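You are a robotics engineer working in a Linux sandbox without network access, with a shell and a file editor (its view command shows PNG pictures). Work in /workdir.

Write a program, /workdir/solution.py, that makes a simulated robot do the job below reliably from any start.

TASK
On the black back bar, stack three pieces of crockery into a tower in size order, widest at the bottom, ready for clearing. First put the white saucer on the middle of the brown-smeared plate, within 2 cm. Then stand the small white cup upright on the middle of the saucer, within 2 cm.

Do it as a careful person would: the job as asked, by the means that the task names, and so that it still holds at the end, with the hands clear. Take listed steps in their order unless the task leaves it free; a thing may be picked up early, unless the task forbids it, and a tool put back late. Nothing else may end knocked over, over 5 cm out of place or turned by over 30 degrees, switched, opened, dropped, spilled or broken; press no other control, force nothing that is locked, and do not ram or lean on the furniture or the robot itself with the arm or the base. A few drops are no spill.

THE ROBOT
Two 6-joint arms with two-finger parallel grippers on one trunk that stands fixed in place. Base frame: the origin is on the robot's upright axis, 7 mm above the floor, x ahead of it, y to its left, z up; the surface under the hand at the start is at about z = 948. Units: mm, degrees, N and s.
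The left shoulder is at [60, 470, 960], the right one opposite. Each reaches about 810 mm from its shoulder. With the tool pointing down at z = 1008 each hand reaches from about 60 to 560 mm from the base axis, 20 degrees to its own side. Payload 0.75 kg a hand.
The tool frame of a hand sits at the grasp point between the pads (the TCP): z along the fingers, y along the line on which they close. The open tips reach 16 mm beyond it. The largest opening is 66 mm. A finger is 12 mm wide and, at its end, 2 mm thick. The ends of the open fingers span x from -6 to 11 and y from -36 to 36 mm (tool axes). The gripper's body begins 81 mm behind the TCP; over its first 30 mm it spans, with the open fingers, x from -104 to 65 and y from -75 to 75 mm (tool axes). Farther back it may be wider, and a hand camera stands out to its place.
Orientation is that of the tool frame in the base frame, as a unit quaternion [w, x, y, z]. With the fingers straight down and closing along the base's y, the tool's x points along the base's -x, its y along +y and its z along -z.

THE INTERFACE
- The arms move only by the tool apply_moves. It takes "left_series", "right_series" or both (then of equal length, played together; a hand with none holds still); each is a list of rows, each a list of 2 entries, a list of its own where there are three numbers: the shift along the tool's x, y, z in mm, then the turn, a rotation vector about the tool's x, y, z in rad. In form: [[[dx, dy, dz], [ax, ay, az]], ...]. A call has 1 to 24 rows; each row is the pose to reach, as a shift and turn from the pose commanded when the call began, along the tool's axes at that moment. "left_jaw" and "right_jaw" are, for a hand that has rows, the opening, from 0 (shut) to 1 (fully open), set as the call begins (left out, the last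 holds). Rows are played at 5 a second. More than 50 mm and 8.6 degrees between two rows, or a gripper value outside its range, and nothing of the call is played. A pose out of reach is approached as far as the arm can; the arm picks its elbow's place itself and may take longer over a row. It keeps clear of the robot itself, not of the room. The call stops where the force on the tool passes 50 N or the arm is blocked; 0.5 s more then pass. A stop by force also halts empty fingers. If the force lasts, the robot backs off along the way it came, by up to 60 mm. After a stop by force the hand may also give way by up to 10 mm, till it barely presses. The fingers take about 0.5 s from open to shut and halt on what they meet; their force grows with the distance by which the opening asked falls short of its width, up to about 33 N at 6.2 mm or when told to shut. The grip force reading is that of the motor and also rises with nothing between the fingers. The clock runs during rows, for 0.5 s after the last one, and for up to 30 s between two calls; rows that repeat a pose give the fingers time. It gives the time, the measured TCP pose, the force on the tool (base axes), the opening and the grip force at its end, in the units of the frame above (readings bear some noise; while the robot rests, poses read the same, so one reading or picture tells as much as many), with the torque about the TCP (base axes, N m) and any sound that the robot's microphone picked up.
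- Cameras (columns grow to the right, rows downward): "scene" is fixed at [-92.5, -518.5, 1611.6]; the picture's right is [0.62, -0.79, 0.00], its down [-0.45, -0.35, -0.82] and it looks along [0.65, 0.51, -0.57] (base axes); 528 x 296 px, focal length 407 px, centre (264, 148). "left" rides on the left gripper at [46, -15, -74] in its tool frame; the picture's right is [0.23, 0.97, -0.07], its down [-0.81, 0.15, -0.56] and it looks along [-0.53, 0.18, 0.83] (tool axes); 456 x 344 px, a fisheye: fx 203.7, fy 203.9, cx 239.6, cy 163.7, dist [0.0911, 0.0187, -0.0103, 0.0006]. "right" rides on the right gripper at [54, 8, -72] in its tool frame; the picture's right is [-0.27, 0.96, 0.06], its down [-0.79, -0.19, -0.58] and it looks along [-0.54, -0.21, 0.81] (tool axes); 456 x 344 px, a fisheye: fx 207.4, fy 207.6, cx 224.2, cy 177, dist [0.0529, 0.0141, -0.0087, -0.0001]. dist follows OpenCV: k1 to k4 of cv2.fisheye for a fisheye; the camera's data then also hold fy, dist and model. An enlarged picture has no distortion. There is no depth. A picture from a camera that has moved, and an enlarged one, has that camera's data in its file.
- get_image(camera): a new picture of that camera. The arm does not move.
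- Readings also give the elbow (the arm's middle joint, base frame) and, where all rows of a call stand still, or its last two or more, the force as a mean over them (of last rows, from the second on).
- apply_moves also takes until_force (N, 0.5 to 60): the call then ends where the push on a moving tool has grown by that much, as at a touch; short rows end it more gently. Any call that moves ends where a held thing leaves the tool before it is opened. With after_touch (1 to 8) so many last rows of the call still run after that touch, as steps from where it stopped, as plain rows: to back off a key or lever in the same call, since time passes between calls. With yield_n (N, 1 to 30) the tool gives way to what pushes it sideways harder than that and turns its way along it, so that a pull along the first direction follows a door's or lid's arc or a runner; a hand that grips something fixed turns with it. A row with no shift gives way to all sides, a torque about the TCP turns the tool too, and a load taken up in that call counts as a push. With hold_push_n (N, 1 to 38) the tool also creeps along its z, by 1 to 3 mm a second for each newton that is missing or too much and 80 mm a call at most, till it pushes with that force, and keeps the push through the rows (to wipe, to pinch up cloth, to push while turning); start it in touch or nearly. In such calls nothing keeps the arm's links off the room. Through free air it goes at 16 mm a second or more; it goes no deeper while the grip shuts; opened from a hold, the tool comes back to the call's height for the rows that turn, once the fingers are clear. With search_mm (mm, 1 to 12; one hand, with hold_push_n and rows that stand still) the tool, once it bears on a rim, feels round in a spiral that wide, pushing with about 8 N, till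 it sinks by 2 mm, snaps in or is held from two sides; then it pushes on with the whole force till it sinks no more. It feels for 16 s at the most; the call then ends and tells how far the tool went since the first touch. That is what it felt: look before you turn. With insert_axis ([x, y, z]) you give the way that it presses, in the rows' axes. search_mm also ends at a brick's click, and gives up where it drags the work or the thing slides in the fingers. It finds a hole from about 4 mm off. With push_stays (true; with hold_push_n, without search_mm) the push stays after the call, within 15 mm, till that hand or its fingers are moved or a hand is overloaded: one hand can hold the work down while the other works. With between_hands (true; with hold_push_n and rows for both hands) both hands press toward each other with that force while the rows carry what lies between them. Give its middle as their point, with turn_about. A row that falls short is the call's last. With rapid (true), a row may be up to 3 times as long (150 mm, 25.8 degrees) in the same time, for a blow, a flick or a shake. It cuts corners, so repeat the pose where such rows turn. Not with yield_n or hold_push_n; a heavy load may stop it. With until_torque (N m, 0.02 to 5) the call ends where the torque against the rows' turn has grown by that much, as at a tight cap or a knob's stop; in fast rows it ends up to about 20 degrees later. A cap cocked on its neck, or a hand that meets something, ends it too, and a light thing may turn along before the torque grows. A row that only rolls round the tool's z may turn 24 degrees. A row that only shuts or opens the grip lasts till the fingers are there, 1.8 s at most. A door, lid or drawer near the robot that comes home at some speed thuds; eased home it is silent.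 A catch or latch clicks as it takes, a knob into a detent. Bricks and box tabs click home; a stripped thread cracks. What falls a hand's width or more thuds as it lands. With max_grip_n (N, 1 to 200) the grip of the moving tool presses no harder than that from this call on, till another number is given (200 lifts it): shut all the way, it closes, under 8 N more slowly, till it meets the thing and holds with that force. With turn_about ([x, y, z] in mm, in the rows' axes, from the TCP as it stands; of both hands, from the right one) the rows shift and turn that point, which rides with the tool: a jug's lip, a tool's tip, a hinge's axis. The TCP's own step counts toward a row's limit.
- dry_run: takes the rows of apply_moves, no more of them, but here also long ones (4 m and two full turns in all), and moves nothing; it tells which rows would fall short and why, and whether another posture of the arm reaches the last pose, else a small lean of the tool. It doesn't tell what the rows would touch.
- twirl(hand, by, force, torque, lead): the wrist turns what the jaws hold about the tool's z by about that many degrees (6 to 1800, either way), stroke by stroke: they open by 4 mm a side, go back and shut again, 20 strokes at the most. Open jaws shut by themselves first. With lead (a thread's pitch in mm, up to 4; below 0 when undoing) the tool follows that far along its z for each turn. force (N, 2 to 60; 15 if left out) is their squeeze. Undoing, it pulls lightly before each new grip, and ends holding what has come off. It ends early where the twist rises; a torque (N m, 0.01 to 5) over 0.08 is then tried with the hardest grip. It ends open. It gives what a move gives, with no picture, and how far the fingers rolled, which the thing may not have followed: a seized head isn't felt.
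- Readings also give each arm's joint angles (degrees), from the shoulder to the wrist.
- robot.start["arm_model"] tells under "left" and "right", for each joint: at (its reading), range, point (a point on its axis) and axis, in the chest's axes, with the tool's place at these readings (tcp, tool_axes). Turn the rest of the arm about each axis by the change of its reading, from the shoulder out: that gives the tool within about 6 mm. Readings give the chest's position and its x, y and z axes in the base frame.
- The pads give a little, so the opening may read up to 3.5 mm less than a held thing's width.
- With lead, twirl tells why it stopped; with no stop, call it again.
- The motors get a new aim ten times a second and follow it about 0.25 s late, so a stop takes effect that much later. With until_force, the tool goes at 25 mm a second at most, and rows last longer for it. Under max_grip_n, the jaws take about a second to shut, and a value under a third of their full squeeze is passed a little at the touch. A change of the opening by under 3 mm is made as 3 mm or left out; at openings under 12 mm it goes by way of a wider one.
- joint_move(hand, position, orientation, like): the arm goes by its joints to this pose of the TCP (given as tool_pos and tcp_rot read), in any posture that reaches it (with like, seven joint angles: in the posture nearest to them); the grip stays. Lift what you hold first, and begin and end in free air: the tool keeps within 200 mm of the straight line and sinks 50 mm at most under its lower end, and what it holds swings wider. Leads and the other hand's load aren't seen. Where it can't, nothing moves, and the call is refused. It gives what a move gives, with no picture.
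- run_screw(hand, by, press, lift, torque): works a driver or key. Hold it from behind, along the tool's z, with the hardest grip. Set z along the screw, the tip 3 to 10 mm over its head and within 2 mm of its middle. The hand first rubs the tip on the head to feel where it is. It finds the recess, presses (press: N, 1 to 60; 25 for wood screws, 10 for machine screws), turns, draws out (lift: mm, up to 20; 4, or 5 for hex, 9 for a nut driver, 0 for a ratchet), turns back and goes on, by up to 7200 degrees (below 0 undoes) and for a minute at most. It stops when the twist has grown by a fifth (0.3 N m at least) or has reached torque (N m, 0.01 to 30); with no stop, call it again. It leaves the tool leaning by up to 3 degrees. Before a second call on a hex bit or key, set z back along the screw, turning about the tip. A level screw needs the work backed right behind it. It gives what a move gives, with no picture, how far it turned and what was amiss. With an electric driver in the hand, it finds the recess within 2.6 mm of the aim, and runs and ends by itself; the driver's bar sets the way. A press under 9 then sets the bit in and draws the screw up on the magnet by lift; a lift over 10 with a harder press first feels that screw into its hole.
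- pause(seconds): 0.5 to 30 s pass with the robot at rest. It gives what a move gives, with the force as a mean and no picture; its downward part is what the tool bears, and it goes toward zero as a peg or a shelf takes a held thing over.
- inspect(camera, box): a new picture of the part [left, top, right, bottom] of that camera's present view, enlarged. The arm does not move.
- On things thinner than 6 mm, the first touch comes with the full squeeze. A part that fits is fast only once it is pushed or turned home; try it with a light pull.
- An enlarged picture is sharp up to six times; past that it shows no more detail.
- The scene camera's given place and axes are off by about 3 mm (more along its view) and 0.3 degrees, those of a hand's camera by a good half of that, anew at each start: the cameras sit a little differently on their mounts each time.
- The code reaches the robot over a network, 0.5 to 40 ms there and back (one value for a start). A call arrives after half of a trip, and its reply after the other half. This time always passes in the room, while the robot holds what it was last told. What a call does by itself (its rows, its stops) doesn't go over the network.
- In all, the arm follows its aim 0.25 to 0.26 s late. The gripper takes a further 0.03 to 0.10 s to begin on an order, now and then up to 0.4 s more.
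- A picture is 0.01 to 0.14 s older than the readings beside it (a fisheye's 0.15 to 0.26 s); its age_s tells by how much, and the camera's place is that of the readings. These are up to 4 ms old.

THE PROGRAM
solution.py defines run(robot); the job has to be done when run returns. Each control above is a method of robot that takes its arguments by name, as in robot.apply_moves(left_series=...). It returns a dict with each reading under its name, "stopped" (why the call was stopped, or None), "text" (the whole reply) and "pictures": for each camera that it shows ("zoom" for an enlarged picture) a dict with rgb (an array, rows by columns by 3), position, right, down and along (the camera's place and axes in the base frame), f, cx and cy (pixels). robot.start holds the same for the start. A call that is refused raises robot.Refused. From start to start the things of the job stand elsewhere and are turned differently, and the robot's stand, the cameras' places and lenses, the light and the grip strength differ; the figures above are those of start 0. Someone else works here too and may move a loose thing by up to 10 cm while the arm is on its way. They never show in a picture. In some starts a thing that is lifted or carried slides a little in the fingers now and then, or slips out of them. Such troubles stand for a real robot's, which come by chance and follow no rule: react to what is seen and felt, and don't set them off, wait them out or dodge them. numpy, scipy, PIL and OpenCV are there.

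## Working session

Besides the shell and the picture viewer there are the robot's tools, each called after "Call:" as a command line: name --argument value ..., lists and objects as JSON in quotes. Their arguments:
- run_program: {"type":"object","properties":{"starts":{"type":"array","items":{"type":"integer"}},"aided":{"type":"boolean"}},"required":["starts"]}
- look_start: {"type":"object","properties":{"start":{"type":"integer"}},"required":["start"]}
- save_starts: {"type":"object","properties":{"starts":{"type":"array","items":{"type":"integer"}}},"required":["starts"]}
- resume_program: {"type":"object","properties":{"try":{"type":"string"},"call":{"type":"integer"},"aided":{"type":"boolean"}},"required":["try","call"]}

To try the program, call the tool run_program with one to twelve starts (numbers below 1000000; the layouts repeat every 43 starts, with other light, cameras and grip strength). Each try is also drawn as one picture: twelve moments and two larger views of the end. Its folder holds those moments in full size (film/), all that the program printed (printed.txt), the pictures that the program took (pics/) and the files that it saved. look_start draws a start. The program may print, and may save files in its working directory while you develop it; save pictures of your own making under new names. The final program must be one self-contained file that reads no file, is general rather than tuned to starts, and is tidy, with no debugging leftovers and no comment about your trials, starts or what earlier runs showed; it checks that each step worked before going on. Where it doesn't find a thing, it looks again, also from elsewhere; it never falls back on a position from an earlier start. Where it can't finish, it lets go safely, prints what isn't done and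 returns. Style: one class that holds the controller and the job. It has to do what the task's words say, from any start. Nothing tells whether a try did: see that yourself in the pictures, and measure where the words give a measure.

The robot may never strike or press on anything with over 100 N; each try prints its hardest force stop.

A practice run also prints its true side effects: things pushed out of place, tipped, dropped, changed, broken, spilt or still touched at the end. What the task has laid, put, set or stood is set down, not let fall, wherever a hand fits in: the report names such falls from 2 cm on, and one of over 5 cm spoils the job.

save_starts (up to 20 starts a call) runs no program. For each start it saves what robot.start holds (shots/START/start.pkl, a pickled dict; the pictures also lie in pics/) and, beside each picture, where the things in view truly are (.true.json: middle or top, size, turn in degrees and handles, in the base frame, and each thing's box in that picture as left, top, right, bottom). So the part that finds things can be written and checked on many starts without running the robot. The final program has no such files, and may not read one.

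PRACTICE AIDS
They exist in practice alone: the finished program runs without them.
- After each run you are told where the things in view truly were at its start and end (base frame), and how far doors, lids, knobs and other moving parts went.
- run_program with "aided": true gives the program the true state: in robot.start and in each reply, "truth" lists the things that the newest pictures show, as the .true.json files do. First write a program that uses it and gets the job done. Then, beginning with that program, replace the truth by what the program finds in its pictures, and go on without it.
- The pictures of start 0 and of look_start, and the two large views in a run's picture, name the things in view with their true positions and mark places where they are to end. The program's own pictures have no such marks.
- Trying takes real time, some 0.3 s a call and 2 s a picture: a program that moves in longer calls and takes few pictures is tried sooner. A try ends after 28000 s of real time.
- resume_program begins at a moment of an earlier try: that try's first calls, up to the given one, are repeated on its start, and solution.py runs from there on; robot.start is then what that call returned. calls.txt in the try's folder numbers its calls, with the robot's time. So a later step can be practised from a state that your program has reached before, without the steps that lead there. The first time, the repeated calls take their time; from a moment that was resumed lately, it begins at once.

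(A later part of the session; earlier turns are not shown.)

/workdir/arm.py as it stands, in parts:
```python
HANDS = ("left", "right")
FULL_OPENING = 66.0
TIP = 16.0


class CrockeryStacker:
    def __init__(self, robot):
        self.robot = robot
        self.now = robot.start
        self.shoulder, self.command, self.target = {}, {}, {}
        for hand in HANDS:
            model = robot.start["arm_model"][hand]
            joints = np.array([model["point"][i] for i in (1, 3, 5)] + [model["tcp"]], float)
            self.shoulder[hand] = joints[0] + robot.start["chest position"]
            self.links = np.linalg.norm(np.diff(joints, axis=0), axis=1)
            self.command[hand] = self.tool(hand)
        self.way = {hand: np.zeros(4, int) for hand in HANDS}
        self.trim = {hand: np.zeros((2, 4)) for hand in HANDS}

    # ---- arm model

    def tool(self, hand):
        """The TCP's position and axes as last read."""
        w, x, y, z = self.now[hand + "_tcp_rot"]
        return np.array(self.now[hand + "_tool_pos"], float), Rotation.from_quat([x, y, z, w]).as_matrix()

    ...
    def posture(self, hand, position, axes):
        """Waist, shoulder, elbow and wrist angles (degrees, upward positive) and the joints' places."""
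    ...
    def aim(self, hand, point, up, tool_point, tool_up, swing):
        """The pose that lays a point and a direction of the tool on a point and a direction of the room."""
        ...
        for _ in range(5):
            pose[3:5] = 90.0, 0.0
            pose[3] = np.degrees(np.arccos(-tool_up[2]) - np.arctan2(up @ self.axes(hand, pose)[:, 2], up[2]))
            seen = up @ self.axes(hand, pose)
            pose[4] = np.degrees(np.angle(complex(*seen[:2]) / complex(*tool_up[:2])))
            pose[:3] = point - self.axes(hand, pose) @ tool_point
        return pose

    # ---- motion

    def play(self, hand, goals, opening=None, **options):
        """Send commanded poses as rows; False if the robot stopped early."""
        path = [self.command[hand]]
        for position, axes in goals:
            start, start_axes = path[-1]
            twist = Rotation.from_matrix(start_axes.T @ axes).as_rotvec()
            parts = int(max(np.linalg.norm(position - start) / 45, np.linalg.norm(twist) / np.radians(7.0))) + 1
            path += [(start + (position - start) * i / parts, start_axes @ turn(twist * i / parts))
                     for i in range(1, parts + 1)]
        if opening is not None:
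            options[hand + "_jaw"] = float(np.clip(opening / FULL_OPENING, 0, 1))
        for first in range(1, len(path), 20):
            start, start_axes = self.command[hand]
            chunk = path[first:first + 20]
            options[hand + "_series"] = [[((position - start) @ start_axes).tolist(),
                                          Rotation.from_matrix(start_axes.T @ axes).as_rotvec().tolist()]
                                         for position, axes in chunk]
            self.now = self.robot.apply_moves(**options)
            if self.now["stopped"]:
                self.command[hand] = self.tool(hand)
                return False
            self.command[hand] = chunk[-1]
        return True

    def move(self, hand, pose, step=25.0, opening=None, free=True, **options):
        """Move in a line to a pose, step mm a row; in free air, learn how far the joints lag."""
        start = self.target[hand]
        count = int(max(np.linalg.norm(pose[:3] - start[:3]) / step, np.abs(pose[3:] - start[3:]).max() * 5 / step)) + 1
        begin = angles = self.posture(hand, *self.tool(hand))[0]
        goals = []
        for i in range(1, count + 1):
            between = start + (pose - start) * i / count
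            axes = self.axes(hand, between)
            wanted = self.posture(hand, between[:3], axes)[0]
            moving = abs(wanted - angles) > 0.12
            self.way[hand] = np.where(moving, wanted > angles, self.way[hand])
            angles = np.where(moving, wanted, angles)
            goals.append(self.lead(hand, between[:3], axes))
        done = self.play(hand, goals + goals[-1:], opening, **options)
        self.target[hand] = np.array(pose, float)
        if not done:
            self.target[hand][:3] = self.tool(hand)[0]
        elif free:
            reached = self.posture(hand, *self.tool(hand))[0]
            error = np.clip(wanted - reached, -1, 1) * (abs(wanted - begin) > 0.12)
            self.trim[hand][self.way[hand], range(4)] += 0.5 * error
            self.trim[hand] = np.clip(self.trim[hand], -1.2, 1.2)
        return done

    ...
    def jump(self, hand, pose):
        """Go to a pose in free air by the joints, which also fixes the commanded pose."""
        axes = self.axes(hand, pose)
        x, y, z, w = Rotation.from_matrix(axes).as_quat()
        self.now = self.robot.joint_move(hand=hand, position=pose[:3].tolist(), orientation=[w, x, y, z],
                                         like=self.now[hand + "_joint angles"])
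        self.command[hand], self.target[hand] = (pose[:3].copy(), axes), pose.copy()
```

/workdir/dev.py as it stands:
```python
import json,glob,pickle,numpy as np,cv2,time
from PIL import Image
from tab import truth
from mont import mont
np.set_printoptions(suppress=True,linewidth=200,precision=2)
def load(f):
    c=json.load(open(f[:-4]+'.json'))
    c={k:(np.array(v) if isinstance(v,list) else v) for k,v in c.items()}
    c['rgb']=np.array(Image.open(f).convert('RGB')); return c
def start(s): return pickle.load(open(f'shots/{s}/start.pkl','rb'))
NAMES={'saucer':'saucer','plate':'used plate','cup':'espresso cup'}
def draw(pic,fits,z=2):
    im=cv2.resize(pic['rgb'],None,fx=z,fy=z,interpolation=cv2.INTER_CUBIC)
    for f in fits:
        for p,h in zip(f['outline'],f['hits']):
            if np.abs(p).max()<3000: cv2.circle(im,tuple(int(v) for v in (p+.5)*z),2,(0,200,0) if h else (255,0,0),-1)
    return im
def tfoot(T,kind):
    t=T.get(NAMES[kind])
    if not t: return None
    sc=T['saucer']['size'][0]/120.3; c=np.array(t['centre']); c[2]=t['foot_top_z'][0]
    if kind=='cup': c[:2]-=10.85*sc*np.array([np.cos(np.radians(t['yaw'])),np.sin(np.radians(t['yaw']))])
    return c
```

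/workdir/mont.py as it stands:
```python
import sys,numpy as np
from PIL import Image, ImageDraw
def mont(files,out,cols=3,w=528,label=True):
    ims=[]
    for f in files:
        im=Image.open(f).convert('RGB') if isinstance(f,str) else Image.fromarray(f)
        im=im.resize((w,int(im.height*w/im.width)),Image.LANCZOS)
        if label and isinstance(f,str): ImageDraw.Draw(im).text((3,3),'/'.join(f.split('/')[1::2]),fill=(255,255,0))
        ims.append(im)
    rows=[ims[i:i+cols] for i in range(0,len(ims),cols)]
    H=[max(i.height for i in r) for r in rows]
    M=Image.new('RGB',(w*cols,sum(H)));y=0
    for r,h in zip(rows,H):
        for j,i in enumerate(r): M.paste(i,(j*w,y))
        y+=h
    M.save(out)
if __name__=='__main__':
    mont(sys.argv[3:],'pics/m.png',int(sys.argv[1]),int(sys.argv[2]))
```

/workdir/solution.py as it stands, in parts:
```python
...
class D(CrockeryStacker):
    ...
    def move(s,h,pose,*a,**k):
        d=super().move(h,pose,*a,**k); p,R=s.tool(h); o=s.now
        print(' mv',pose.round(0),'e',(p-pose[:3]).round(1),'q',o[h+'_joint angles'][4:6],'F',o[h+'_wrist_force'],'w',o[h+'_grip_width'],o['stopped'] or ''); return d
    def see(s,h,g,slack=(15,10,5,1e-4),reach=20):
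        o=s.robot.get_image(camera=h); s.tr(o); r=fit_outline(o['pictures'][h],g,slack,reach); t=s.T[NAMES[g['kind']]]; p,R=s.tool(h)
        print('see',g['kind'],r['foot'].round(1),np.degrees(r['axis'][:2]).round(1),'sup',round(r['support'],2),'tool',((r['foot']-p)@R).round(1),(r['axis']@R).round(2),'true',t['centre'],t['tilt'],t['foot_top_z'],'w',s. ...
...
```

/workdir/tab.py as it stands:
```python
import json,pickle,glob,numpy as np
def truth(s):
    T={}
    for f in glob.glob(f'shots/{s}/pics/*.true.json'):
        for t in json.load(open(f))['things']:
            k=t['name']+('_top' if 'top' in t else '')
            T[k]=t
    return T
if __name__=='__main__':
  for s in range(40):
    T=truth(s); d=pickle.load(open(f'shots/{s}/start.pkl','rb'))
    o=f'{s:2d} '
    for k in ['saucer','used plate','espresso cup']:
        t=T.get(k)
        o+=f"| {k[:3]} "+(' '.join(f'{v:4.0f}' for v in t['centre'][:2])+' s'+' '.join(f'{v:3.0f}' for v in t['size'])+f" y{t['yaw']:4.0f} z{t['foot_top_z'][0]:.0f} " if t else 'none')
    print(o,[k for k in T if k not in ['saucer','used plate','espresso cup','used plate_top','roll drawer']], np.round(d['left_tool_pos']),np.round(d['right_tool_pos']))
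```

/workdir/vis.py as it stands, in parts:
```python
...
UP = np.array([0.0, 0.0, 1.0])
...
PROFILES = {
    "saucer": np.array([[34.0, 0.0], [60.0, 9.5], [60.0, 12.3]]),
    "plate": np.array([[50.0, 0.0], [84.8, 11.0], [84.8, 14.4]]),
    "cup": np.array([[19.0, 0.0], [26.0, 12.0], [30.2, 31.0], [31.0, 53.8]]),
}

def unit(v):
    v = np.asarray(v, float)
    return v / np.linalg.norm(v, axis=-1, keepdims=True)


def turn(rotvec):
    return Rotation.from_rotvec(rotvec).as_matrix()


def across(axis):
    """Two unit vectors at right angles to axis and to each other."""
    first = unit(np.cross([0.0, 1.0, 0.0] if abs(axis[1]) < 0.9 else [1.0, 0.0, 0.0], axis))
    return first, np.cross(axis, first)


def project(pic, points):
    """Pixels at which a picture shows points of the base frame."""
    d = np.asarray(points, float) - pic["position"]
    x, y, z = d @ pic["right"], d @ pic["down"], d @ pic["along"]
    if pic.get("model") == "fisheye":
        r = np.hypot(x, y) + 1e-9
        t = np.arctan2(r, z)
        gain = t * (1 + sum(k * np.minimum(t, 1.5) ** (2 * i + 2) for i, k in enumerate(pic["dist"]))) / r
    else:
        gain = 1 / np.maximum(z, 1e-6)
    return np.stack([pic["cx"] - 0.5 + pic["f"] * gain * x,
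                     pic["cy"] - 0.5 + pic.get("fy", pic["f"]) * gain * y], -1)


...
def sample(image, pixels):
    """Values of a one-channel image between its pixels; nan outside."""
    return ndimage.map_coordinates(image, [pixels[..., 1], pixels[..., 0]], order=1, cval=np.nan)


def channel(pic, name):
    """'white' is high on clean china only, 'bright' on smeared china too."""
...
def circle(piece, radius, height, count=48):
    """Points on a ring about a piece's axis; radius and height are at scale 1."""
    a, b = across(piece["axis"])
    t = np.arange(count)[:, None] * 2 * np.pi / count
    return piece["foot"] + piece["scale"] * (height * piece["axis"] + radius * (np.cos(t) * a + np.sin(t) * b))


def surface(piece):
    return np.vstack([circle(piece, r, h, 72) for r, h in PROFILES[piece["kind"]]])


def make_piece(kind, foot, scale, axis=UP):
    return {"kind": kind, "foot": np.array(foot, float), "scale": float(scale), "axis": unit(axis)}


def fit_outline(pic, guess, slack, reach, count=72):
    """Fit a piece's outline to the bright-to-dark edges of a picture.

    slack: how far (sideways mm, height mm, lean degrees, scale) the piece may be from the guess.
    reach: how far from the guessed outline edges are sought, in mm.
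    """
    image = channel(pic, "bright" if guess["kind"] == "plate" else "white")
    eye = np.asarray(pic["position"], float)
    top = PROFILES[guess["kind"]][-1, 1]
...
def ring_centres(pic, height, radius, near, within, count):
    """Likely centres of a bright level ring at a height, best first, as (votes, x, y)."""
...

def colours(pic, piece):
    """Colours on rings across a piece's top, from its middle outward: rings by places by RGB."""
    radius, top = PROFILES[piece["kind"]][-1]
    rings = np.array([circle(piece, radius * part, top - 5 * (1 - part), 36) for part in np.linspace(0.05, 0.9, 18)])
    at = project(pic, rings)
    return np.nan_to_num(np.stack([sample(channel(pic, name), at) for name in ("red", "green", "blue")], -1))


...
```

View /workdir/pics/m.png

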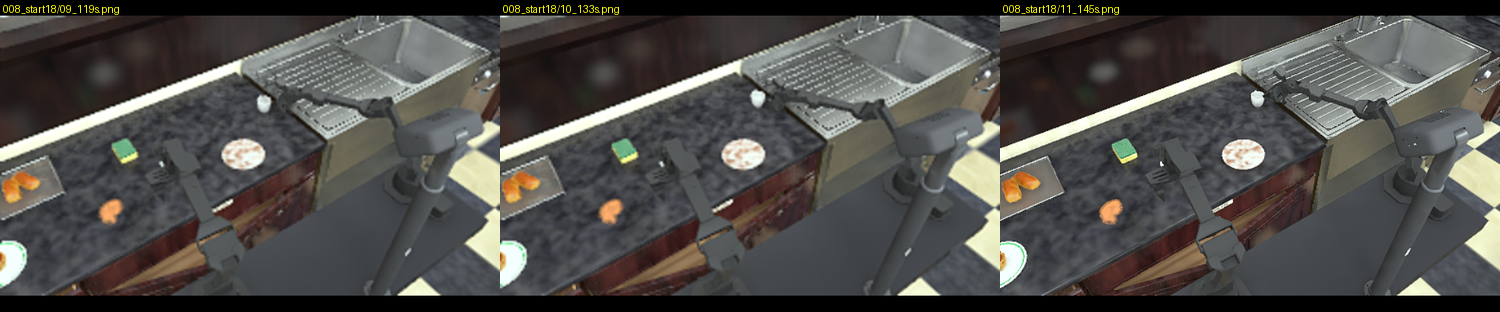

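```bash
cd /workdir; python3 - <<'E'
s=open('vis.py').read()
s=s[:s.index('def colours(')]+'''def looks_right(pic, piece):
    """Whether the colours inside an outline are those of its kind: not food, tile or steel."""
    radius, top = PROFILES[piece["kind"]][-1]
    at = project(pic, [circle(piece, radius * part, top - 5 * (1 - part), 36) for part in np.linspace(0.05, 0.9, 18)])
    rgb = 1 + np.nan_to_num(np.stack([sample(channel(pic, name), at) for name in ("red", "green", "blue")], -1))
    lit = rgb[..., 0] >= 0.5 * np.percentile(rgb[..., 0], 90)
    white = rgb[rgb.min(-1) >= np.percentile(rgb.min(-1), 88)].mean(0)
    red, green, blue = np.moveaxis(rgb / white, -1, 0)
    warmth = (red - blue) / red
    if white.mean() < 90 or np.ptp(white) > 0.3 * white.max():
        return False
    if piece["kind"] == "plate":
        food = ((warmth > 0.5) & lit & (red > 0.7))[:9].mean() > 0.08
        green_band = np.percentile((green - red) * lit, 60, axis=1)[12:].max() > 0.045
        return not (food or green_band)
    return (warmth[lit] > 0.09).mean() < (0.3 if piece["kind"] == "saucer" else 0.45)


def search(pic, kind, level, scale, near, within, slack, count=6):
    """Outlines of a kind that stand at a level near a place, best first."""
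    radius, top = PROFILES[kind][-1] * scale
    found = [fit_outline(pic, make_piece(kind, [x, y, level], scale), slack, 0.25 * radius + 3)
             for _, x, y in ring_centres(pic, level + top, radius, near, within, count)]
    distinct = []
    for piece in sorted(found, key=lambda piece: -piece["support"]):
        if piece["support"] > 0.45 and all(apart(piece, other) > radius for other in distinct):
            distinct.append(piece)
    return distinct


def handle_bearing(pic, cup):
    """The direction (degrees) in which a cup's handle stands out; None where its body hides it."""
    image = channel(pic, "white")
    body = cv2.convexHull(project(pic, np.vstack([circle(cup, r + 3, h) for r, h in PROFILES["cup"] * [1, 1.05]]))
                          .astype(np.float32))
    china = np.nanmedian(sample(image, project(pic, circle(cup, 20, 40))))
    loops = project(pic, [circle(cup, r, h, 72) for r, h in HANDLE])
    beside = np.array([[cv2.pointPolygonTest(body, (float(u), float(v)), False) < 0 for u, v in ring] for ring in loops])
    values = sample(image, loops)
    beside &= np.isfinite(values)
    if not beside.any():
        return None
    ground = np.median(values[beside])
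    score = np.where(beside, np.clip(4 * (values - ground) / max(china - ground, 20) - 1.6, -1, 1), 0).mean(0)
    best = np.argmax(ndimage.gaussian_filter1d(score, 0.7, mode="wrap"))
    out = circle(cup, 1, 0, 72)[best] - cup["foot"]
    return np.degrees(np.arctan2(out[1], out[0])) if score[best] > 0.15 else None
'''
s=s.replace('''

def unit(v):''','''HANDLE = np.array([[37, 43], [43, 43], [46, 37], [49, 29], [46, 22], [42, 16], [35, 14]], float)


def unit(v):''',1).replace('}\n\nHANDLE','}\nHANDLE')
s=s.replace('''def fit_outline(''','''def apart(first, second):
    """The level distance between two pieces' feet."""
    return np.linalg.norm((first["foot"] - second["foot"])[:2])


def fit_outline(''')
s=s.replace('''def across(''','''def wrap(degrees):
    return (degrees + 180) % 360 - 180


def across(''')
open('vis.py','w').write(s)

s=open('arm.py').read()
s=s.replace('''TIP = 16.0
''','''TIP = 16.0
BAR_HEIGHT = 938.0  # above the floor, at scale 1; only a first guess
FLOOR = -7.0
SEAT = {"saucer": 7.0, "cup": 14.0}  # how high a stacked piece's foot is above the bar, at scale 1
LONGEST_SPAN = 600.0  # shoulder to wrist
NEAREST_WRIST = 165.0  # from the waist's axis
SCOOP_TILT, CARRY_TILT, SCOOP_OPENING = 51.0, 64.0, 22.0
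# Balls of 12 mm radius that outline the hand, in tool axes.
HAND_OUTLINE = np.array([[x, y, z] for x in (-20, 15) for y in (-63, -30, 0, 30, 63) for z in (-93, -105)]
                        + [[0, y, z] for y, z in ((-40, -30), (40, -30), (-55, -60), (55, -60))]
                        + [[x, y, z] for x, z in ((53, -78), (-60, -95), (-92, -93), (-92, -130)) for y in (-15, 15)],
                        float)
# How far a piece may be from where it is expected: sideways mm, height mm, lean degrees, scale.
SCENE_SLACK = (12, 1, 0.5, 0.015)
HAND_SLACK = (15, 12, 4, 1e-4)
CLOSE_SLACK = (7, 4, 1.5, 1e-4)


class Setback(Exception):
    """A step did not work out, so the robot has to look at the bar again."""
''')
s=s.replace('''        self.trim = {hand: np.zeros((2, 4)) for hand in HANDS}
''','''        self.trim = {hand: np.zeros((2, 4)) for hand in HANDS}
        self.eye = np.array(robot.start["pictures"]["scene"]["position"], float)
        self.level = self.scale = self.handle = None
        self.gauged = False
        self.where, self.others = {}, []
        self.tip_error = 0.0
''')
s=s.replace('''    # ---- motion
''','''    def stretch(self, hand, pose):
        """How far the wrist is from the shoulder, and from the waist's axis."""
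        d = pose[:3] - self.links[2] * self.axes(hand, pose)[:, 2] - self.shoulder[hand]
        return np.linalg.norm(d), np.linalg.norm(d[:2])

    def drawn_in(self, hand, pose):
        """The pose, drawn toward the shoulder as far as the arm's length demands."""
        pose = np.array(pose, float)
        back = unit((self.shoulder[hand] - pose[:3]) * [1, 1, 0])
        for _ in range(8):
            pose[:3] += back * max(0.0, self.stretch(hand, pose)[0] - LONGEST_SPAN)
        return pose

    def feasible(self, hand, pose):
        span, radius = self.stretch(hand, pose)
        if span > LONGEST_SPAN + 0.5 or radius < NEAREST_WRIST:
            return False
        if pose[5] == 0:
            return True
        axes = self.axes(hand, pose)
        _, pivots, hinge = self.posture(hand, pose[:3], axes)
        forearm = unit(pivots[3] - pivots[2])
        straight = np.array([np.cross(forearm, hinge), -hinge, forearm])
        twist, bend, roll = Rotation.from_matrix(straight @ axes).as_euler("ZYZ", degrees=True)
        roll = wrap(twist + roll - pose[4]) + pose[4] - twist
        return abs(twist) < 160 and 12 < bend < 115 and abs(roll) < 160

    def clearance(self, hand, pose, pieces):
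        """The least gap between the hand at a pose and any of the pieces."""
        points = pose[:3] + HAND_OUTLINE @ self.axes(hand, pose).T
        gaps = [100.0]
        for piece in pieces:
            radius, top = PROFILES[piece["kind"]][-1] * self.scale
            d = points - piece["foot"]
            radius += 15 * (piece["kind"] == "cup")
            gaps.append(np.maximum(np.linalg.norm(d[:, :2], axis=1) - radius, d[:, 2] - top).min() - 12)
        return min(gaps)

    # ---- motion
''')
s=s.replace('''            if self.now["stopped"]:
''','''            if self.now["stopped"] or "commanded pose is now" in self.now["text"]:
''')
s=s.replace("opening=None, free=True, **options):","opening=None, free=True, arc=False, **options):")
s=s.replace('''        start = self.target[hand]
''','''        start, pose = self.target[hand], self.drawn_in(hand, pose)
        ends = [complex(*(end[:2] - self.shoulder[hand][:2])) for end in (start, pose)]
''')
s=s.replace('''            axes = self.axes(hand, between)
''','''            if arc:
                place = ends[0] * (ends[1] / ends[0]) ** (i / count)
                between[:2] = self.shoulder[hand][:2] + [place.real, place.imag]
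            between = self.drawn_in(hand, between)
            axes = self.axes(hand, between)
''')
open('arm.py','w').write(s)
E
cat > job.py <<'E'

    def parking(self, hand, choice):
        """A pose over the robot's own stand; choice 0 hides the least of the bar from the scene camera."""
        level = self.level or BAR_HEIGHT
        spots = [piece["foot"] for piece in self.where.values()]
        if len(spots) < 3:
            spots = [[x, y, level] for x in range(350, 751, 100) for y in range(-400, 501, 100)]
        sight = unit(np.array(spots, float) - self.eye)
        options = []
        for bearing in np.radians([0, 30, 60, 90]) * -np.sign(self.shoulder[hand][1]):
            pose = np.r_[self.shoulder[hand][:2] + 210 * np.array([np.cos(bearing), np.sin(bearing)]),
                         max(level + 190, 1130), 0, 0, 0]
            chain = self.posture(hand, pose[:3], self.axes(hand, pose))[1][1:] + [pose[:3]]
            arm = np.vstack([np.linspace(a, b, 8) for a, b in zip(chain, chain[1:])]
                            + [pose[:3] + HAND_OUTLINE @ self.axes(hand, pose).T]) - self.eye
            gap = np.linalg.norm(np.cross(sight[:, None], arm), axis=2).min(1)
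            options.append((np.clip(120 - gap, 0, 70).mean() + 0.1 * abs(bearing), pose))
        return sorted(options, key=lambda option: option[0])[choice][1]

    def park(self, hand, choice=0):
        pose, here = self.parking(hand, choice), self.target[hand]
        if np.abs(pose - here).max() > 30:
            if here[2] < self.level_or_top() + 110:
                self.move(hand, np.r_[here[:2], self.level_or_top() + 130, here[3:]], 15)
            self.move(hand, pose, 35, opening=FULL_OPENING, arc=True)

    def level_or_top(self):
        return self.level or -np.inf

    # ---- seeing

    def picture(self, camera):
        return self.robot.get_image(camera=camera)["pictures"][camera]

    def enlarged(self, camera, pic, piece):
        at = project(pic, surface(piece))
        margin = 0.3 * np.ptp(at, axis=0).max() + 8
        box = np.clip([*(at.min(0) - margin), *(at.max(0) + margin)], 0, np.shape(pic["rgb"])[1::-1] * 2)
        return self.robot.inspect(camera=camera, box=[int(v) for v in box])["pictures"]["zoom"]

    def guess_level(self, pic):
        """First estimate of the bar's height and the crockery's scale, from how large a dish looks."""
        dishes = [piece for scale in (0.88, 0.94, 1.0, 1.06) for kind in ("plate", "saucer")
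                  for piece in search(pic, kind, BAR_HEIGHT * scale + FLOOR, scale, [500, 0], 750, (12, 0.1, 0.1, 0.05), 3)
                  if abs(piece["scale"] - scale) < 0.09 and looks_right(pic, piece)]
        for dish in sorted(dishes, key=lambda piece: -piece["support"])[:3]:
            dish = fit_outline(self.enlarged("scene", pic, dish), dish, (8, 0.1, 0.1, 0.05), 10)
            if dish["support"] > 0.6:
                ratio = dish["scale"] / (self.eye[2] - dish["foot"][2])
                self.scale = ratio * (self.eye[2] - FLOOR) / (1 + ratio * BAR_HEIGHT)
                self.level = BAR_HEIGHT * self.scale + FLOOR
                return

    def gauge_level(self, hand, pic, dish):
        """Measure height and scale: the scene camera and a hand's camera see one dish from two heights."""
        position = self.tool(hand)[0]
        height = position[2] + (pic["position"] - position) @ dish["axis"]
        drop = (pic["position"] - dish["foot"]) @ dish["axis"] / dish["scale"]
        ratio = self.scale / (self.eye[2] - self.level)
        scale = ratio * (self.eye[2] - height) / (1 - ratio * drop)
        self.scale = scale + np.clip(0.5 * (self.scale - scale), -0.015, 0.015)
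        level = self.eye[2] - self.scale / ratio
        for piece in [*self.where.values(), *self.others]:
            piece["foot"] = self.eye + (piece["foot"] - self.eye) * (self.eye[2] - level) / (self.eye[2] - self.level)
            piece["scale"] = self.scale
        self.level, self.gauged = level, True

    def spot(self, pic, kind):
        """Find a piece that stands on the bar in a scene picture, and confirm it enlarged."""
        for piece in search(pic, kind, self.level, self.scale, [550, 0], 750, SCENE_SLACK, 12)[:4]:
            if not 150 < piece["foot"][0] < 950:
                continue
            zoom = self.enlarged("scene", pic, piece)
            piece = fit_outline(zoom, dict(piece, scale=self.scale), SCENE_SLACK, 8)
            if piece["support"] < 0.55:
                continue
            if looks_right(zoom, piece):
                if kind == "cup":
                    self.handle = handle_bearing(zoom, piece)
                return make_piece(kind, piece["foot"], self.scale)
        return None

    def survey(self, kinds):
        """Find the pieces by the scene camera, moving the arms out of its way where needed."""
        missing = list(kinds)
        for choice in range(4):
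            for hand in HANDS:
                self.park(hand, choice)
            pic = self.picture("scene")
            if self.level is None:
                self.guess_level(pic)
            for kind in list(missing) if self.level else []:
                piece = self.spot(pic, kind)
                if piece:
                    self.where[kind] = piece
                    missing.remove(kind)
            if not missing:
                return
        raise Setback("cannot see the " + " and the ".join(missing))

    def track(self, hand, piece, slack=HAND_SLACK, reach=18.0, least=0.5):
        """Find a piece again with a hand's camera, in the frame of that hand's readings."""
        pic, kind = self.picture(hand), piece["kind"]
        seen = fit_outline(pic, dict(piece, scale=self.scale), slack, reach)
        if seen["support"] < least + 0.15:
            rivals = search(pic, kind, piece["foot"][2], self.scale, piece["foot"], 140, HAND_SLACK)
            seen = max([seen] + [rival for rival in rivals if apart(rival, seen) > 5 and looks_right(pic, rival)],
                       key=lambda option: option["support"])
        if seen["support"] < least:
            raise Setback(f"the {kind} is not where it was")
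        self.where[kind] = make_piece(kind, [*seen["foot"][:2], self.where[kind]["foot"][2]], self.scale)
        return dict(seen, picture=pic)

    # ---- poses of the job

    def ahead(self, hand, piece, swing):
        """The direction, in a piece's own level, from which a hand comes at it."""
        out = turn(UP * np.radians(swing)) @ ((piece["foot"] - self.shoulder[hand]) * [1, 1, 0])
        return unit(out - UP * (out @ piece["axis"]) / piece["axis"][2])

    def pose_at(self, hand, piece, forward, height, tool_point, tool_up, swing):
        """The pose that lays a tool point forward of and above a piece's foot, along the tool's heading."""
        pose = np.r_[piece["foot"], 90.0, 0.0, swing]
        for _ in range(4):
            heading = self.axes(hand, pose)[:, 2] * [1, 1, 0]
            heading = unit(heading - UP * (heading @ piece["axis"]) / piece["axis"][2])
            pose = self.aim(hand, piece["foot"] + forward * heading + height * piece["axis"], piece["axis"],
                            np.array(tool_point, float), tool_up, swing)
        return pose

    @staticmethod
    def tool_up(hand, kind, tilt):
        """Where 'up' lies in tool axes: a cup is held by its sides, a saucer from above and below."""
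        side = [-1, 0] if kind == "cup" else [0, -1 if hand == "left" else 1]
        return np.r_[np.sin(np.radians(tilt)) * np.array(side), -np.cos(np.radians(tilt))]

    def scoop_pose(self, hand, saucer, under, height, swing, opening=SCOOP_OPENING, tilt=SCOOP_TILT):
        """The lower fingertip so far under a saucer's rim, and so high above its foot."""
        tip = [0, 0, TIP] - self.tool_up(hand, "saucer", 90) * (opening / 2 + 2)
        forward = under - PROFILES["saucer"][-1, 0] * self.scale
        return self.pose_at(hand, saucer, forward, height, tip, self.tool_up(hand, "saucer", tilt), swing)

    def cup_pose(self, hand, cup, forward, height, tilt, swing, back=4.0):
        return self.pose_at(hand, cup, forward, height, [0, 0, back], self.tool_up(hand, "cup", tilt), swing)

    def usual_hold(self, hand, kind, tilt):
        """How a piece comes to lie in the fingers, in tool axes."""
        if kind == "cup":
            up = self.tool_up(hand, kind, tilt)
            return make_piece(kind, [0, 0, 4] - up * 27 * self.scale, self.scale, up)
        up, inward = self.tool_up(hand, kind, 76.5), self.tool_up(hand, kind, 166.5)
        return make_piece(kind, [0, 0, 4] + (60 * inward - 11 * up) * self.scale, self.scale, up)

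    def carry_pose(self, hand, hold, place, gap, tilt, swing, forward=0.0):
        """The pose that holds a piece over a place, its lowest point so far above the place's foot."""
        up = self.tool_up(hand, "saucer", tilt) if hold["kind"] == "saucer" else hold["axis"]
        sag = -((surface(hold) - hold["foot"]) @ up).min()
        return self.pose_at(hand, place, forward, gap + sag, hold["foot"], up, swing)

    def in_room(self, hand, hold):
        position, axes = self.tool(hand)
        return make_piece(hold["kind"], position + axes @ hold["foot"], self.scale, axes @ hold["axis"])

    def in_tool(self, hand, piece):
        position, axes = self.tool(hand)
        return make_piece(piece["kind"], (piece["foot"] - position) @ axes, self.scale, piece["axis"] @ axes)

    def effort(self, hand, poses, pieces):
        """How awkward a few poses are: infinite where out of reach or in the way of a piece."""
        gap = min(self.clearance(hand, pose, pieces) for pose in poses)
        if gap < 3 or not all(self.feasible(hand, pose) for pose in poses):
            return np.inf
        spans, radii = zip(*[self.stretch(hand, pose) for pose in poses])
        return (0.4 * abs(poses[0][5]) + max(0, max(spans) - 560) + 0.5 * max(0, 200 - min(radii))
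                + 2 * max(0, 15 - gap))

    def plan(self, kind, place):
        """The easiest way to bring a piece to a place with one hand, or None."""
        piece = self.where[kind]
        around = [other for name, other in self.where.items() if name != kind] + self.others
        beside = [other for other in around if apart(other, place) > 40]
        best = {"effort": np.inf}
        for hand in HANDS:
            for tilt in (50.0, 55.0, 60.0) if kind == "cup" else (CARRY_TILT,):
                hold = self.usual_hold(hand, kind, tilt)
                take, put = {}, {}
                for swing in (0, 22, -22, 40, -40, 60, -60):
                    if kind == "saucer":
                        poses = [self.scoop_pose(hand, piece, under, height, swing) for under, height in ((14, 0), (-22, 5))]
                        ends = [self.carry_pose(hand, hold, place, 28, tilt, swing),
                                self.scoop_pose(hand, place, 10, 17, swing, 12, 56)]
                        off = 0.0
                    else:
                        poses = [self.cup_pose(hand, piece, forward, height, tilt, swing) for forward, height in ((0, 26), (-52, 42))]
                        ends = [self.carry_pose(hand, hold, place, 30, tilt, swing, forward) for forward in (0, -70)]
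                        x, y, _ = self.axes(hand, poses[0])[:, 2]
                        off = 0.0 if self.handle is None else abs(wrap(self.handle - np.degrees(np.arctan2(y, x))))
                        off = np.inf if 54 < off < 155 else 2 * np.clip(off - 38, 0, 16)
                    take[swing], put[swing] = self.effort(hand, poses, around) + off, self.effort(hand, ends, beside)
                for first in take:
                    for second in put:
                        effort = take[first] + put[second] + (abs(tilt - 52) if kind == "cup" else 0)
                        if np.sign(first) == np.sign(second) and effort < best["effort"]:
                            best = {"effort": effort, "hand": hand, "tilt": tilt, "take": first, "put": second}
        return best if "hand" in best else None

    # ---- steps of the job

    def go(self, hand, pose, step, **options):
        if not self.move(hand, pose, step, **options):
            raise Setback(f"the {hand} hand was stopped")

    def touch_down(self, hand, pose_for, highest, lowest):
        """Lower the hand in small steps till it is held up; gives the height of the touch."""
        lags = []
        for height in np.arange(highest, lowest - 0.1, -2.0):
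            self.go(hand, pose_for(height), 4, free=not lags)
            lags.append(self.tool(hand)[0][2] - self.target[hand][2])
            if lags[-1] > max(min(lags) + 2.2, 1.8):
                break
        return height + lags[-1]

    def check_hold(self, hand, kind):
        if self.now[hand + "_grip_width"] < (35 * self.scale if kind == "cup" else 1.2):
            raise Setback(f"the {kind} is not in the fingers")

    def close_in(self, hand, piece, stages, opening):
        """Come down to a piece through viewpoints, finding it again at each."""
        for number, (pose_for, slack, reach, least) in enumerate(stages):
            self.go(hand, pose_for(piece), 12 if number else 30, opening=opening, arc=number == 0)
            seen = self.track(hand, piece, slack, reach, least)
            if number == 0 and piece["kind"] == "cup":
                bearing = handle_bearing(seen["picture"], seen)
                self.handle = self.handle if bearing is None else bearing
            if apart(seen, piece) > (18 if number else 40):
                raise Setback(f"the {piece['kind']} has been moved")
            if number == 0 and piece["kind"] == "saucer" and not self.gauged and seen["support"] > 0.7:
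                self.gauge_level(hand, seen["picture"], seen)
            piece = seen
        return piece

    def take_saucer(self, plan):
        hand, swing = plan["hand"], plan["take"]
        saucer = self.close_in(hand, self.where["saucer"], [
            (lambda piece: self.scoop_pose(hand, piece, -22, 105, swing), HAND_SLACK, 22, 0.5),
            (lambda piece: self.scoop_pose(hand, piece, -20, 55, swing), HAND_SLACK, 15, 0.5),
            (lambda piece: self.scoop_pose(hand, piece, -16, 16, swing), CLOSE_SLACK, 8, 0.45)], SCOOP_OPENING)
        self.tip_error = self.touch_down(hand, lambda height: self.scoop_pose(hand, saucer, -8 - height / 2, height, swing), 9, -9)
        self.go(hand, self.scoop_pose(hand, saucer, 14, self.tip_error - 1.5, swing), 3, free=False)
        self.jaws(hand, 0, 5, max_grip_n=200)
        hold = self.usual_hold(hand, "saucer", SCOOP_TILT)
        self.go(hand, self.carry_pose(hand, hold, saucer, 2, 58, swing, 4), 4, free=False)
        self.check_hold(hand, "saucer")
        self.go(hand, self.carry_pose(hand, hold, saucer, 28, CARRY_TILT, swing, 4), 6)
        return self.view_hold(hand, hold), saucer

    def view_hold(self, hand, hold):
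        """See how the saucer lies in the fingers now."""
        self.check_hold(hand, "saucer")
        seen = fit_outline(self.picture(hand), self.in_room(hand, hold), (7, 3, 3, 1e-4), 8)
        return self.in_tool(hand, seen) if seen["support"] > 0.45 else hold

    def put_saucer(self, plan, hold, origin):
        hand, swing = plan["hand"], plan["put"]
        plate = make_piece("plate", [*self.where["plate"]["foot"][:2], origin["foot"][2]], self.scale, origin["axis"])
        self.go(hand, self.carry_pose(hand, hold, plate, 30, CARRY_TILT, swing), 14)
        hold = self.view_hold(hand, hold)
        for gap in (30, 22):
            plate = self.track(hand, plate, (12, 6, 2, 1e-4), 18 if gap > 25 else 8, 0.35)
            self.go(hand, self.carry_pose(hand, hold, plate, gap - 4, CARRY_TILT - 1, swing), 5)
        self.check_hold(hand, "saucer")
        self.touch_down(hand, lambda gap: self.carry_pose(hand, hold, plate, gap, 61, swing), 16, 8)
        self.jaws(hand, 12, 4)
        height = PROFILES["plate"][-1, 1] * self.scale + 3 + np.clip(self.tip_error, -2, 5)
        self.go(hand, self.scoop_pose(hand, plate, 9, height, swing, 12, 56), 3, free=False)
        self.go(hand, self.scoop_pose(hand, plate, -14, height + 2, swing, 12, 56), 3, free=False)
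        self.go(hand, self.scoop_pose(hand, plate, -25, 50, swing), 8)
        plate = self.track(hand, plate, HAND_SLACK, 12, 0.4)
        self.go(hand, self.scoop_pose(hand, plate, -25, 110, swing), 15)
        plate = self.track(hand, plate, HAND_SLACK, 12, 0.4)
        self.where["saucer"] = make_piece("saucer", self.where["plate"]["foot"] + UP * SEAT["saucer"] * self.scale, self.scale)

    def take_cup(self, plan):
        hand, swing, tilt = plan["hand"], plan["take"], plan["tilt"]
        cup = self.close_in(hand, self.where["cup"], [
            (lambda piece: self.cup_pose(hand, piece, 0, 30, 38, swing, 150), HAND_SLACK, 20, 0.55),
            (lambda piece: self.cup_pose(hand, piece, 0, 30, 45, swing, 92), HAND_SLACK, 12, 0.5),
            (lambda piece: self.cup_pose(hand, piece, -52, 48, tilt - 3, swing), CLOSE_SLACK, 6, 0.3)], FULL_OPENING)
        self.go(hand, self.cup_pose(hand, cup, -36, 33 * self.scale, tilt, swing), 5)
        self.go(hand, self.cup_pose(hand, cup, 0, 27 * self.scale, tilt, swing), 4, free=False)
        self.jaws(hand, 0, 6, max_grip_n=25)
        self.check_hold(hand, "cup")
        hold = self.in_tool(hand, cup)
        hold["foot"][1] = 0.0
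        self.go(hand, self.carry_pose(hand, hold, cup, 36, tilt, swing), 6)
        self.check_hold(hand, "cup")
        return hold, cup

    def put_cup(self, plan, hold, origin):
        hand, swing, tilt = plan["hand"], plan["put"], plan["tilt"]
        plate = make_piece("plate", [*self.where["plate"]["foot"][:2], origin["foot"][2]], self.scale, origin["axis"])
        self.go(hand, self.carry_pose(hand, hold, plate, 40, tilt, swing, -70), 14)
        self.check_hold(hand, "cup")
        plate = self.track(hand, plate, (15, 6, 2, 1e-4), 18, 0.3)
        self.go(hand, self.carry_pose(hand, hold, plate, 32, tilt, swing), 8)
        self.picture(hand)
        self.seat = self.touch_down(hand, lambda gap: self.carry_pose(hand, hold, plate, gap, tilt, swing), 24, 4)
        self.check_hold(hand, "cup")
        cup = self.in_room(hand, hold)
        self.jaws(hand, FULL_OPENING)
        self.go(hand, self.cup_pose(hand, cup, -48, 42, tilt, swing), 4, free=False)
        self.go(hand, self.cup_pose(hand, cup, 0, 20, 48, swing, 105), 10)
        pic = self.picture(hand)
        self.enlarged(hand, pic, make_piece("saucer", cup["foot"] + UP * 15, self.scale))
        self.go(hand, self.cup_pose(hand, cup, 0, 0, 40, swing, 160), 15)
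        pic = self.picture(hand)
        self.enlarged(hand, pic, make_piece("saucer", cup["foot"] + UP * 15, self.scale))

    def bring(self, kind):
        for _ in range(3):
            try:
                self.survey(["plate", "saucer", "cup"] if kind == "saucer" else ["plate", "cup"])
                plan = self.plan(kind, self.where["plate"])
                if plan is None:
                    raise Setback(f"no hand reaches both the {kind} and the plate")
                if kind == "saucer":
                    return self.put_saucer(plan, *self.take_saucer(plan)) or True
                return self.put_cup(plan, *self.take_cup(plan)) or True
            except Setback as setback:
                print("setback:", setback)

    def run(self):
        for hand in HANDS:
            position, axes = self.tool(hand)
            pose = np.r_[position + 4 * UP, 0.0, 0.0, 0.0]
            pose[4] = np.degrees(Rotation.from_matrix(self.axes(hand, pose).T @ axes).as_rotvec()[2])
            self.jump(hand, pose)
        if self.bring("saucer") and self.bring("cup"):
            self.survey(["plate"])


def run(robot):
    CrockeryStacker(robot).run()
E
cat > dbg.py <<'E'


import json as _json
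class _Spy:
    def __init__(s,r):
        s.r=r; s.start=r.start; s.Refused=r.Refused; s.T={}; s.log=open('log.txt','w'); s.n=0; s.pics=[]; s.note(r.start)
    def w(s,*a): print(s.n,*a,file=s.log,flush=True)
    def note(s,o):
        for t in o.get('truth') or []:
            if 'centre' in t and t['name'] in ('saucer','used plate','espresso cup'):
                v=(t['centre'],t['tilt'],t['yaw'])
                if s.T.get(t['name'],{}).get('v')!=v: s.w('   TRUE',t['name'],*v)
                s.T[t['name']]=dict(t,v=v)
    def __getattr__(s,name):
        def f(**k):
            o=getattr(s.r,name)(**k); s.n+=1; s.note(o)
            if name=='apply_moves' and (o['stopped'] or not o['text'].startswith('time')): s.w('TEXT',o['text'].split('time:')[0][:400],o['stopped'])
            for c,p in o.get('pictures',{}).items():
                s.pics.append(dict(n=s.n,cam=k.get('camera'),zoom=c=='zoom',pic=dict(p),T=dict(s.T),stack=[x.name for x in __import__('traceback').extract_stack()[4:-1]]))
            return o
        return f
class _D(CrockeryStacker):
    def move(s,h,pose,*a,**k):
        d=super().move(h,pose,*a,**k); p,R=s.tool(h); o=s.now
        s.robot.w(' mv',h[0],pose.round(0),'e',(p-pose[:3]).round(1),'q',np.round(o[h+'_joint angles'][4:]),'F',np.round(o[h+'_wrist_force']),'w',o[h+'_grip_width']); return d
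    def jaws(s,h,*a,**k):
        d=super().jaws(h,*a,**k); s.robot.w(' jaws',a[0],s.now[h+'_grip_width']); return d
    def plan(s,*a,**k):
        r=super().plan(*a,**k); s.robot.w('PLAN',a[0],r,'level',round(s.level,1),'scale',round(s.scale,3),'handle',s.handle,{k:v['foot'].round() for k,v in s.where.items()}); return r
    def track(s,h,piece,*a,**k):
        r=super().track(h,piece,*a,**k); s.robot.w('track',r['kind'],r['foot'].round(1),np.degrees(r['axis'][:2]).round(1),'sup',round(r['support'],2)); return r
    def view_hold(s,*a,**k):
        r=super().view_hold(*a,**k); s.robot.w('hold',r['foot'].round(1),r['axis'].round(2)); return r
    def touch_down(s,*a,**k):
        r=super().touch_down(*a,**k); s.robot.w('touch',r); return r
def run(robot):
    np.set_printoptions(suppress=True,linewidth=200,legacy='1.25')
    spy=_Spy(robot)
    import builtins,pickle
    def pr(*a,**k):
        builtins.print(*a,**k)
        if 'file' not in k: spy.w('PRINT',*a)
    _D.run.__globals__['print']=pr
    try: _D(spy).run()
    finally: pickle.dump(spy.pics,open('pics.pkl','wb'))
E
cat > t4.py <<'E'
from dev import *
exec(open('vis.py').read()+open('arm.py').read()+open('job.py').read())
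class R: pass
for s in range(40):
    T=truth(s); r=R(); r.start=start(s); c=CrockeryStacker(r)
    if s==18: T['used plate']=dict(centre=[489.,98,985],foot_top_z=[977,0])
    if 'used plate' not in T: continue
    c.scale=T['saucer']['size'][0]/120.3; c.level=T['saucer']['foot_top_z'][0]; c.handle=T['espresso cup']['yaw']
    c.where={k:make_piece(k,tfoot(T,k),c.scale) for k in NAMES}; t=time.time()
    P=[c.plan(k,c.where['plate']) for k in ('saucer','cup')]
    print(s,*[p and (p['hand'][0],round(p['effort']),int(p['tilt']),p['take'],p['put']) for p in P],end='\n' if s%2 else ' | ')
print(time.time()-t)
E
python3 t4.py; cat vis.py arm.py job.py dbg.py > solution.py; df -h . | tail -1
```

```text
0 ('r', 0, 64, 0, 0) ('r', 2, 50, 0, 0) | 1 ('l', 11, 64, 0, 0) ('r', 2, 50, 0, 0)
2 ('l', 0, 64, 0, 0) ('r', 2, 50, 0, 0) | 3 ('l', 0, 64, 0, 0) ('r', 20, 50, -22, -22)
4 ('l', 0, 64, 0, 0) ('l', 20, 50, 22, 22) | 6 ('l', 0, 64, 0, 0) ('r', 20, 50, -22, -22) | 7 ('l', 0, 64, 0, 0) ('r', 29, 50, 0, 0)
8 ('l', 0, 64, 0, 0) ('r', 17, 50, 0, 0) | 9 ('l', 33, 64, -60, -22) ('l', 27, 50, 40, 22)
10 ('l', 27, 64, -40, -22) ('r', 2, 50, 0, 0) | 11 ('l', 0, 64, 0, 0) ('r', 14, 50, 0, 0)
12 ('l', 25, 64, -40, -22) ('r', 2, 50, 0, 0) | 13 ('r', 11, 64, 0, 0) ('r', 2, 50, 0, 0)
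14 ('l', 16, 64, 0, 0) ('l', 2, 50, 0, 0) | 15 ('l', 0, 64, 0, 0) ('l', 22, 60, 0, 0)
16 ('l', 0, 64, 0, 0) ('r', 2, 50, 0, 0) | 17 ('r', 0, 64, 0, 0) ('r', 2, 50, 0, 0)
18 ('l', 0, 64, 0, 0) ('r', 22, 60, 0, 0) | 19 ('l', 0, 64, 0, 0) ('r', 4, 50, 0, 0)
20 ('l', 15, 64, 0, 0) ('l', 20, 50, 22, 22) | 21 ('r', 0, 64, 0, 0) ('r', 12, 60, 0, 0)
22 ('l', 0, 64, 0, 0) ('r', 8, 60, 0, 0) | 23 ('l', 13, 64, 0, 0) ('r', 2, 50, 0, 0)
24 ('l', 0, 64, 0, 0) ('l', 43, 60, 0, 0) | 25 ('l', 0, 64, 0, 0) ('r', 2, 50, 0, 0)
26 ('r', 23, 64, 0, 0) ('r', 14, 60, 0, 0) | 27 ('l', 0, 64, 0, 0) ('r', 7, 55, 0, 0)
28 ('l', 28, 64, -40, -22) ('l', 8, 60, 0, 0) | 29 ('l', 0, 64, 0, 0) ('r', 2, 50, 0, 0)
30 ('l', 0, 64, 0, 0) ('r', 7, 50, 0, 0) | 31 ('l', 25, 64, -40, -22) ('l', 72, 60, 22, 22)
32 ('l', 0, 64, 0, 0) ('r', 2, 50, 0, 0) | 33 ('l', 0, 64, 0, 0) ('r', 26, 50, -22, -22)
34 ('l', 0, 64, 0, 0) ('r', 2, 50, 0, 0) | 35 ('l', 2, 64, 0, 0) ('r', 18, 50, 0, 0)
36 ('l', 32, 64, -40, -22) ('r', 3, 55, 0, 0) | 37 ('l', 0, 64, 0, 0) ('r', 2, 50, 0, 0)
38 ('l', 0, 64, 0, 0) ('r', 3, 55, 0, 0) | 39 ('l', 0, 64, 0, 0) ('r', 2, 50, 0, 0)
0.26437997817993164
/dev/vda        252G  1.5G   80G   2% /
```

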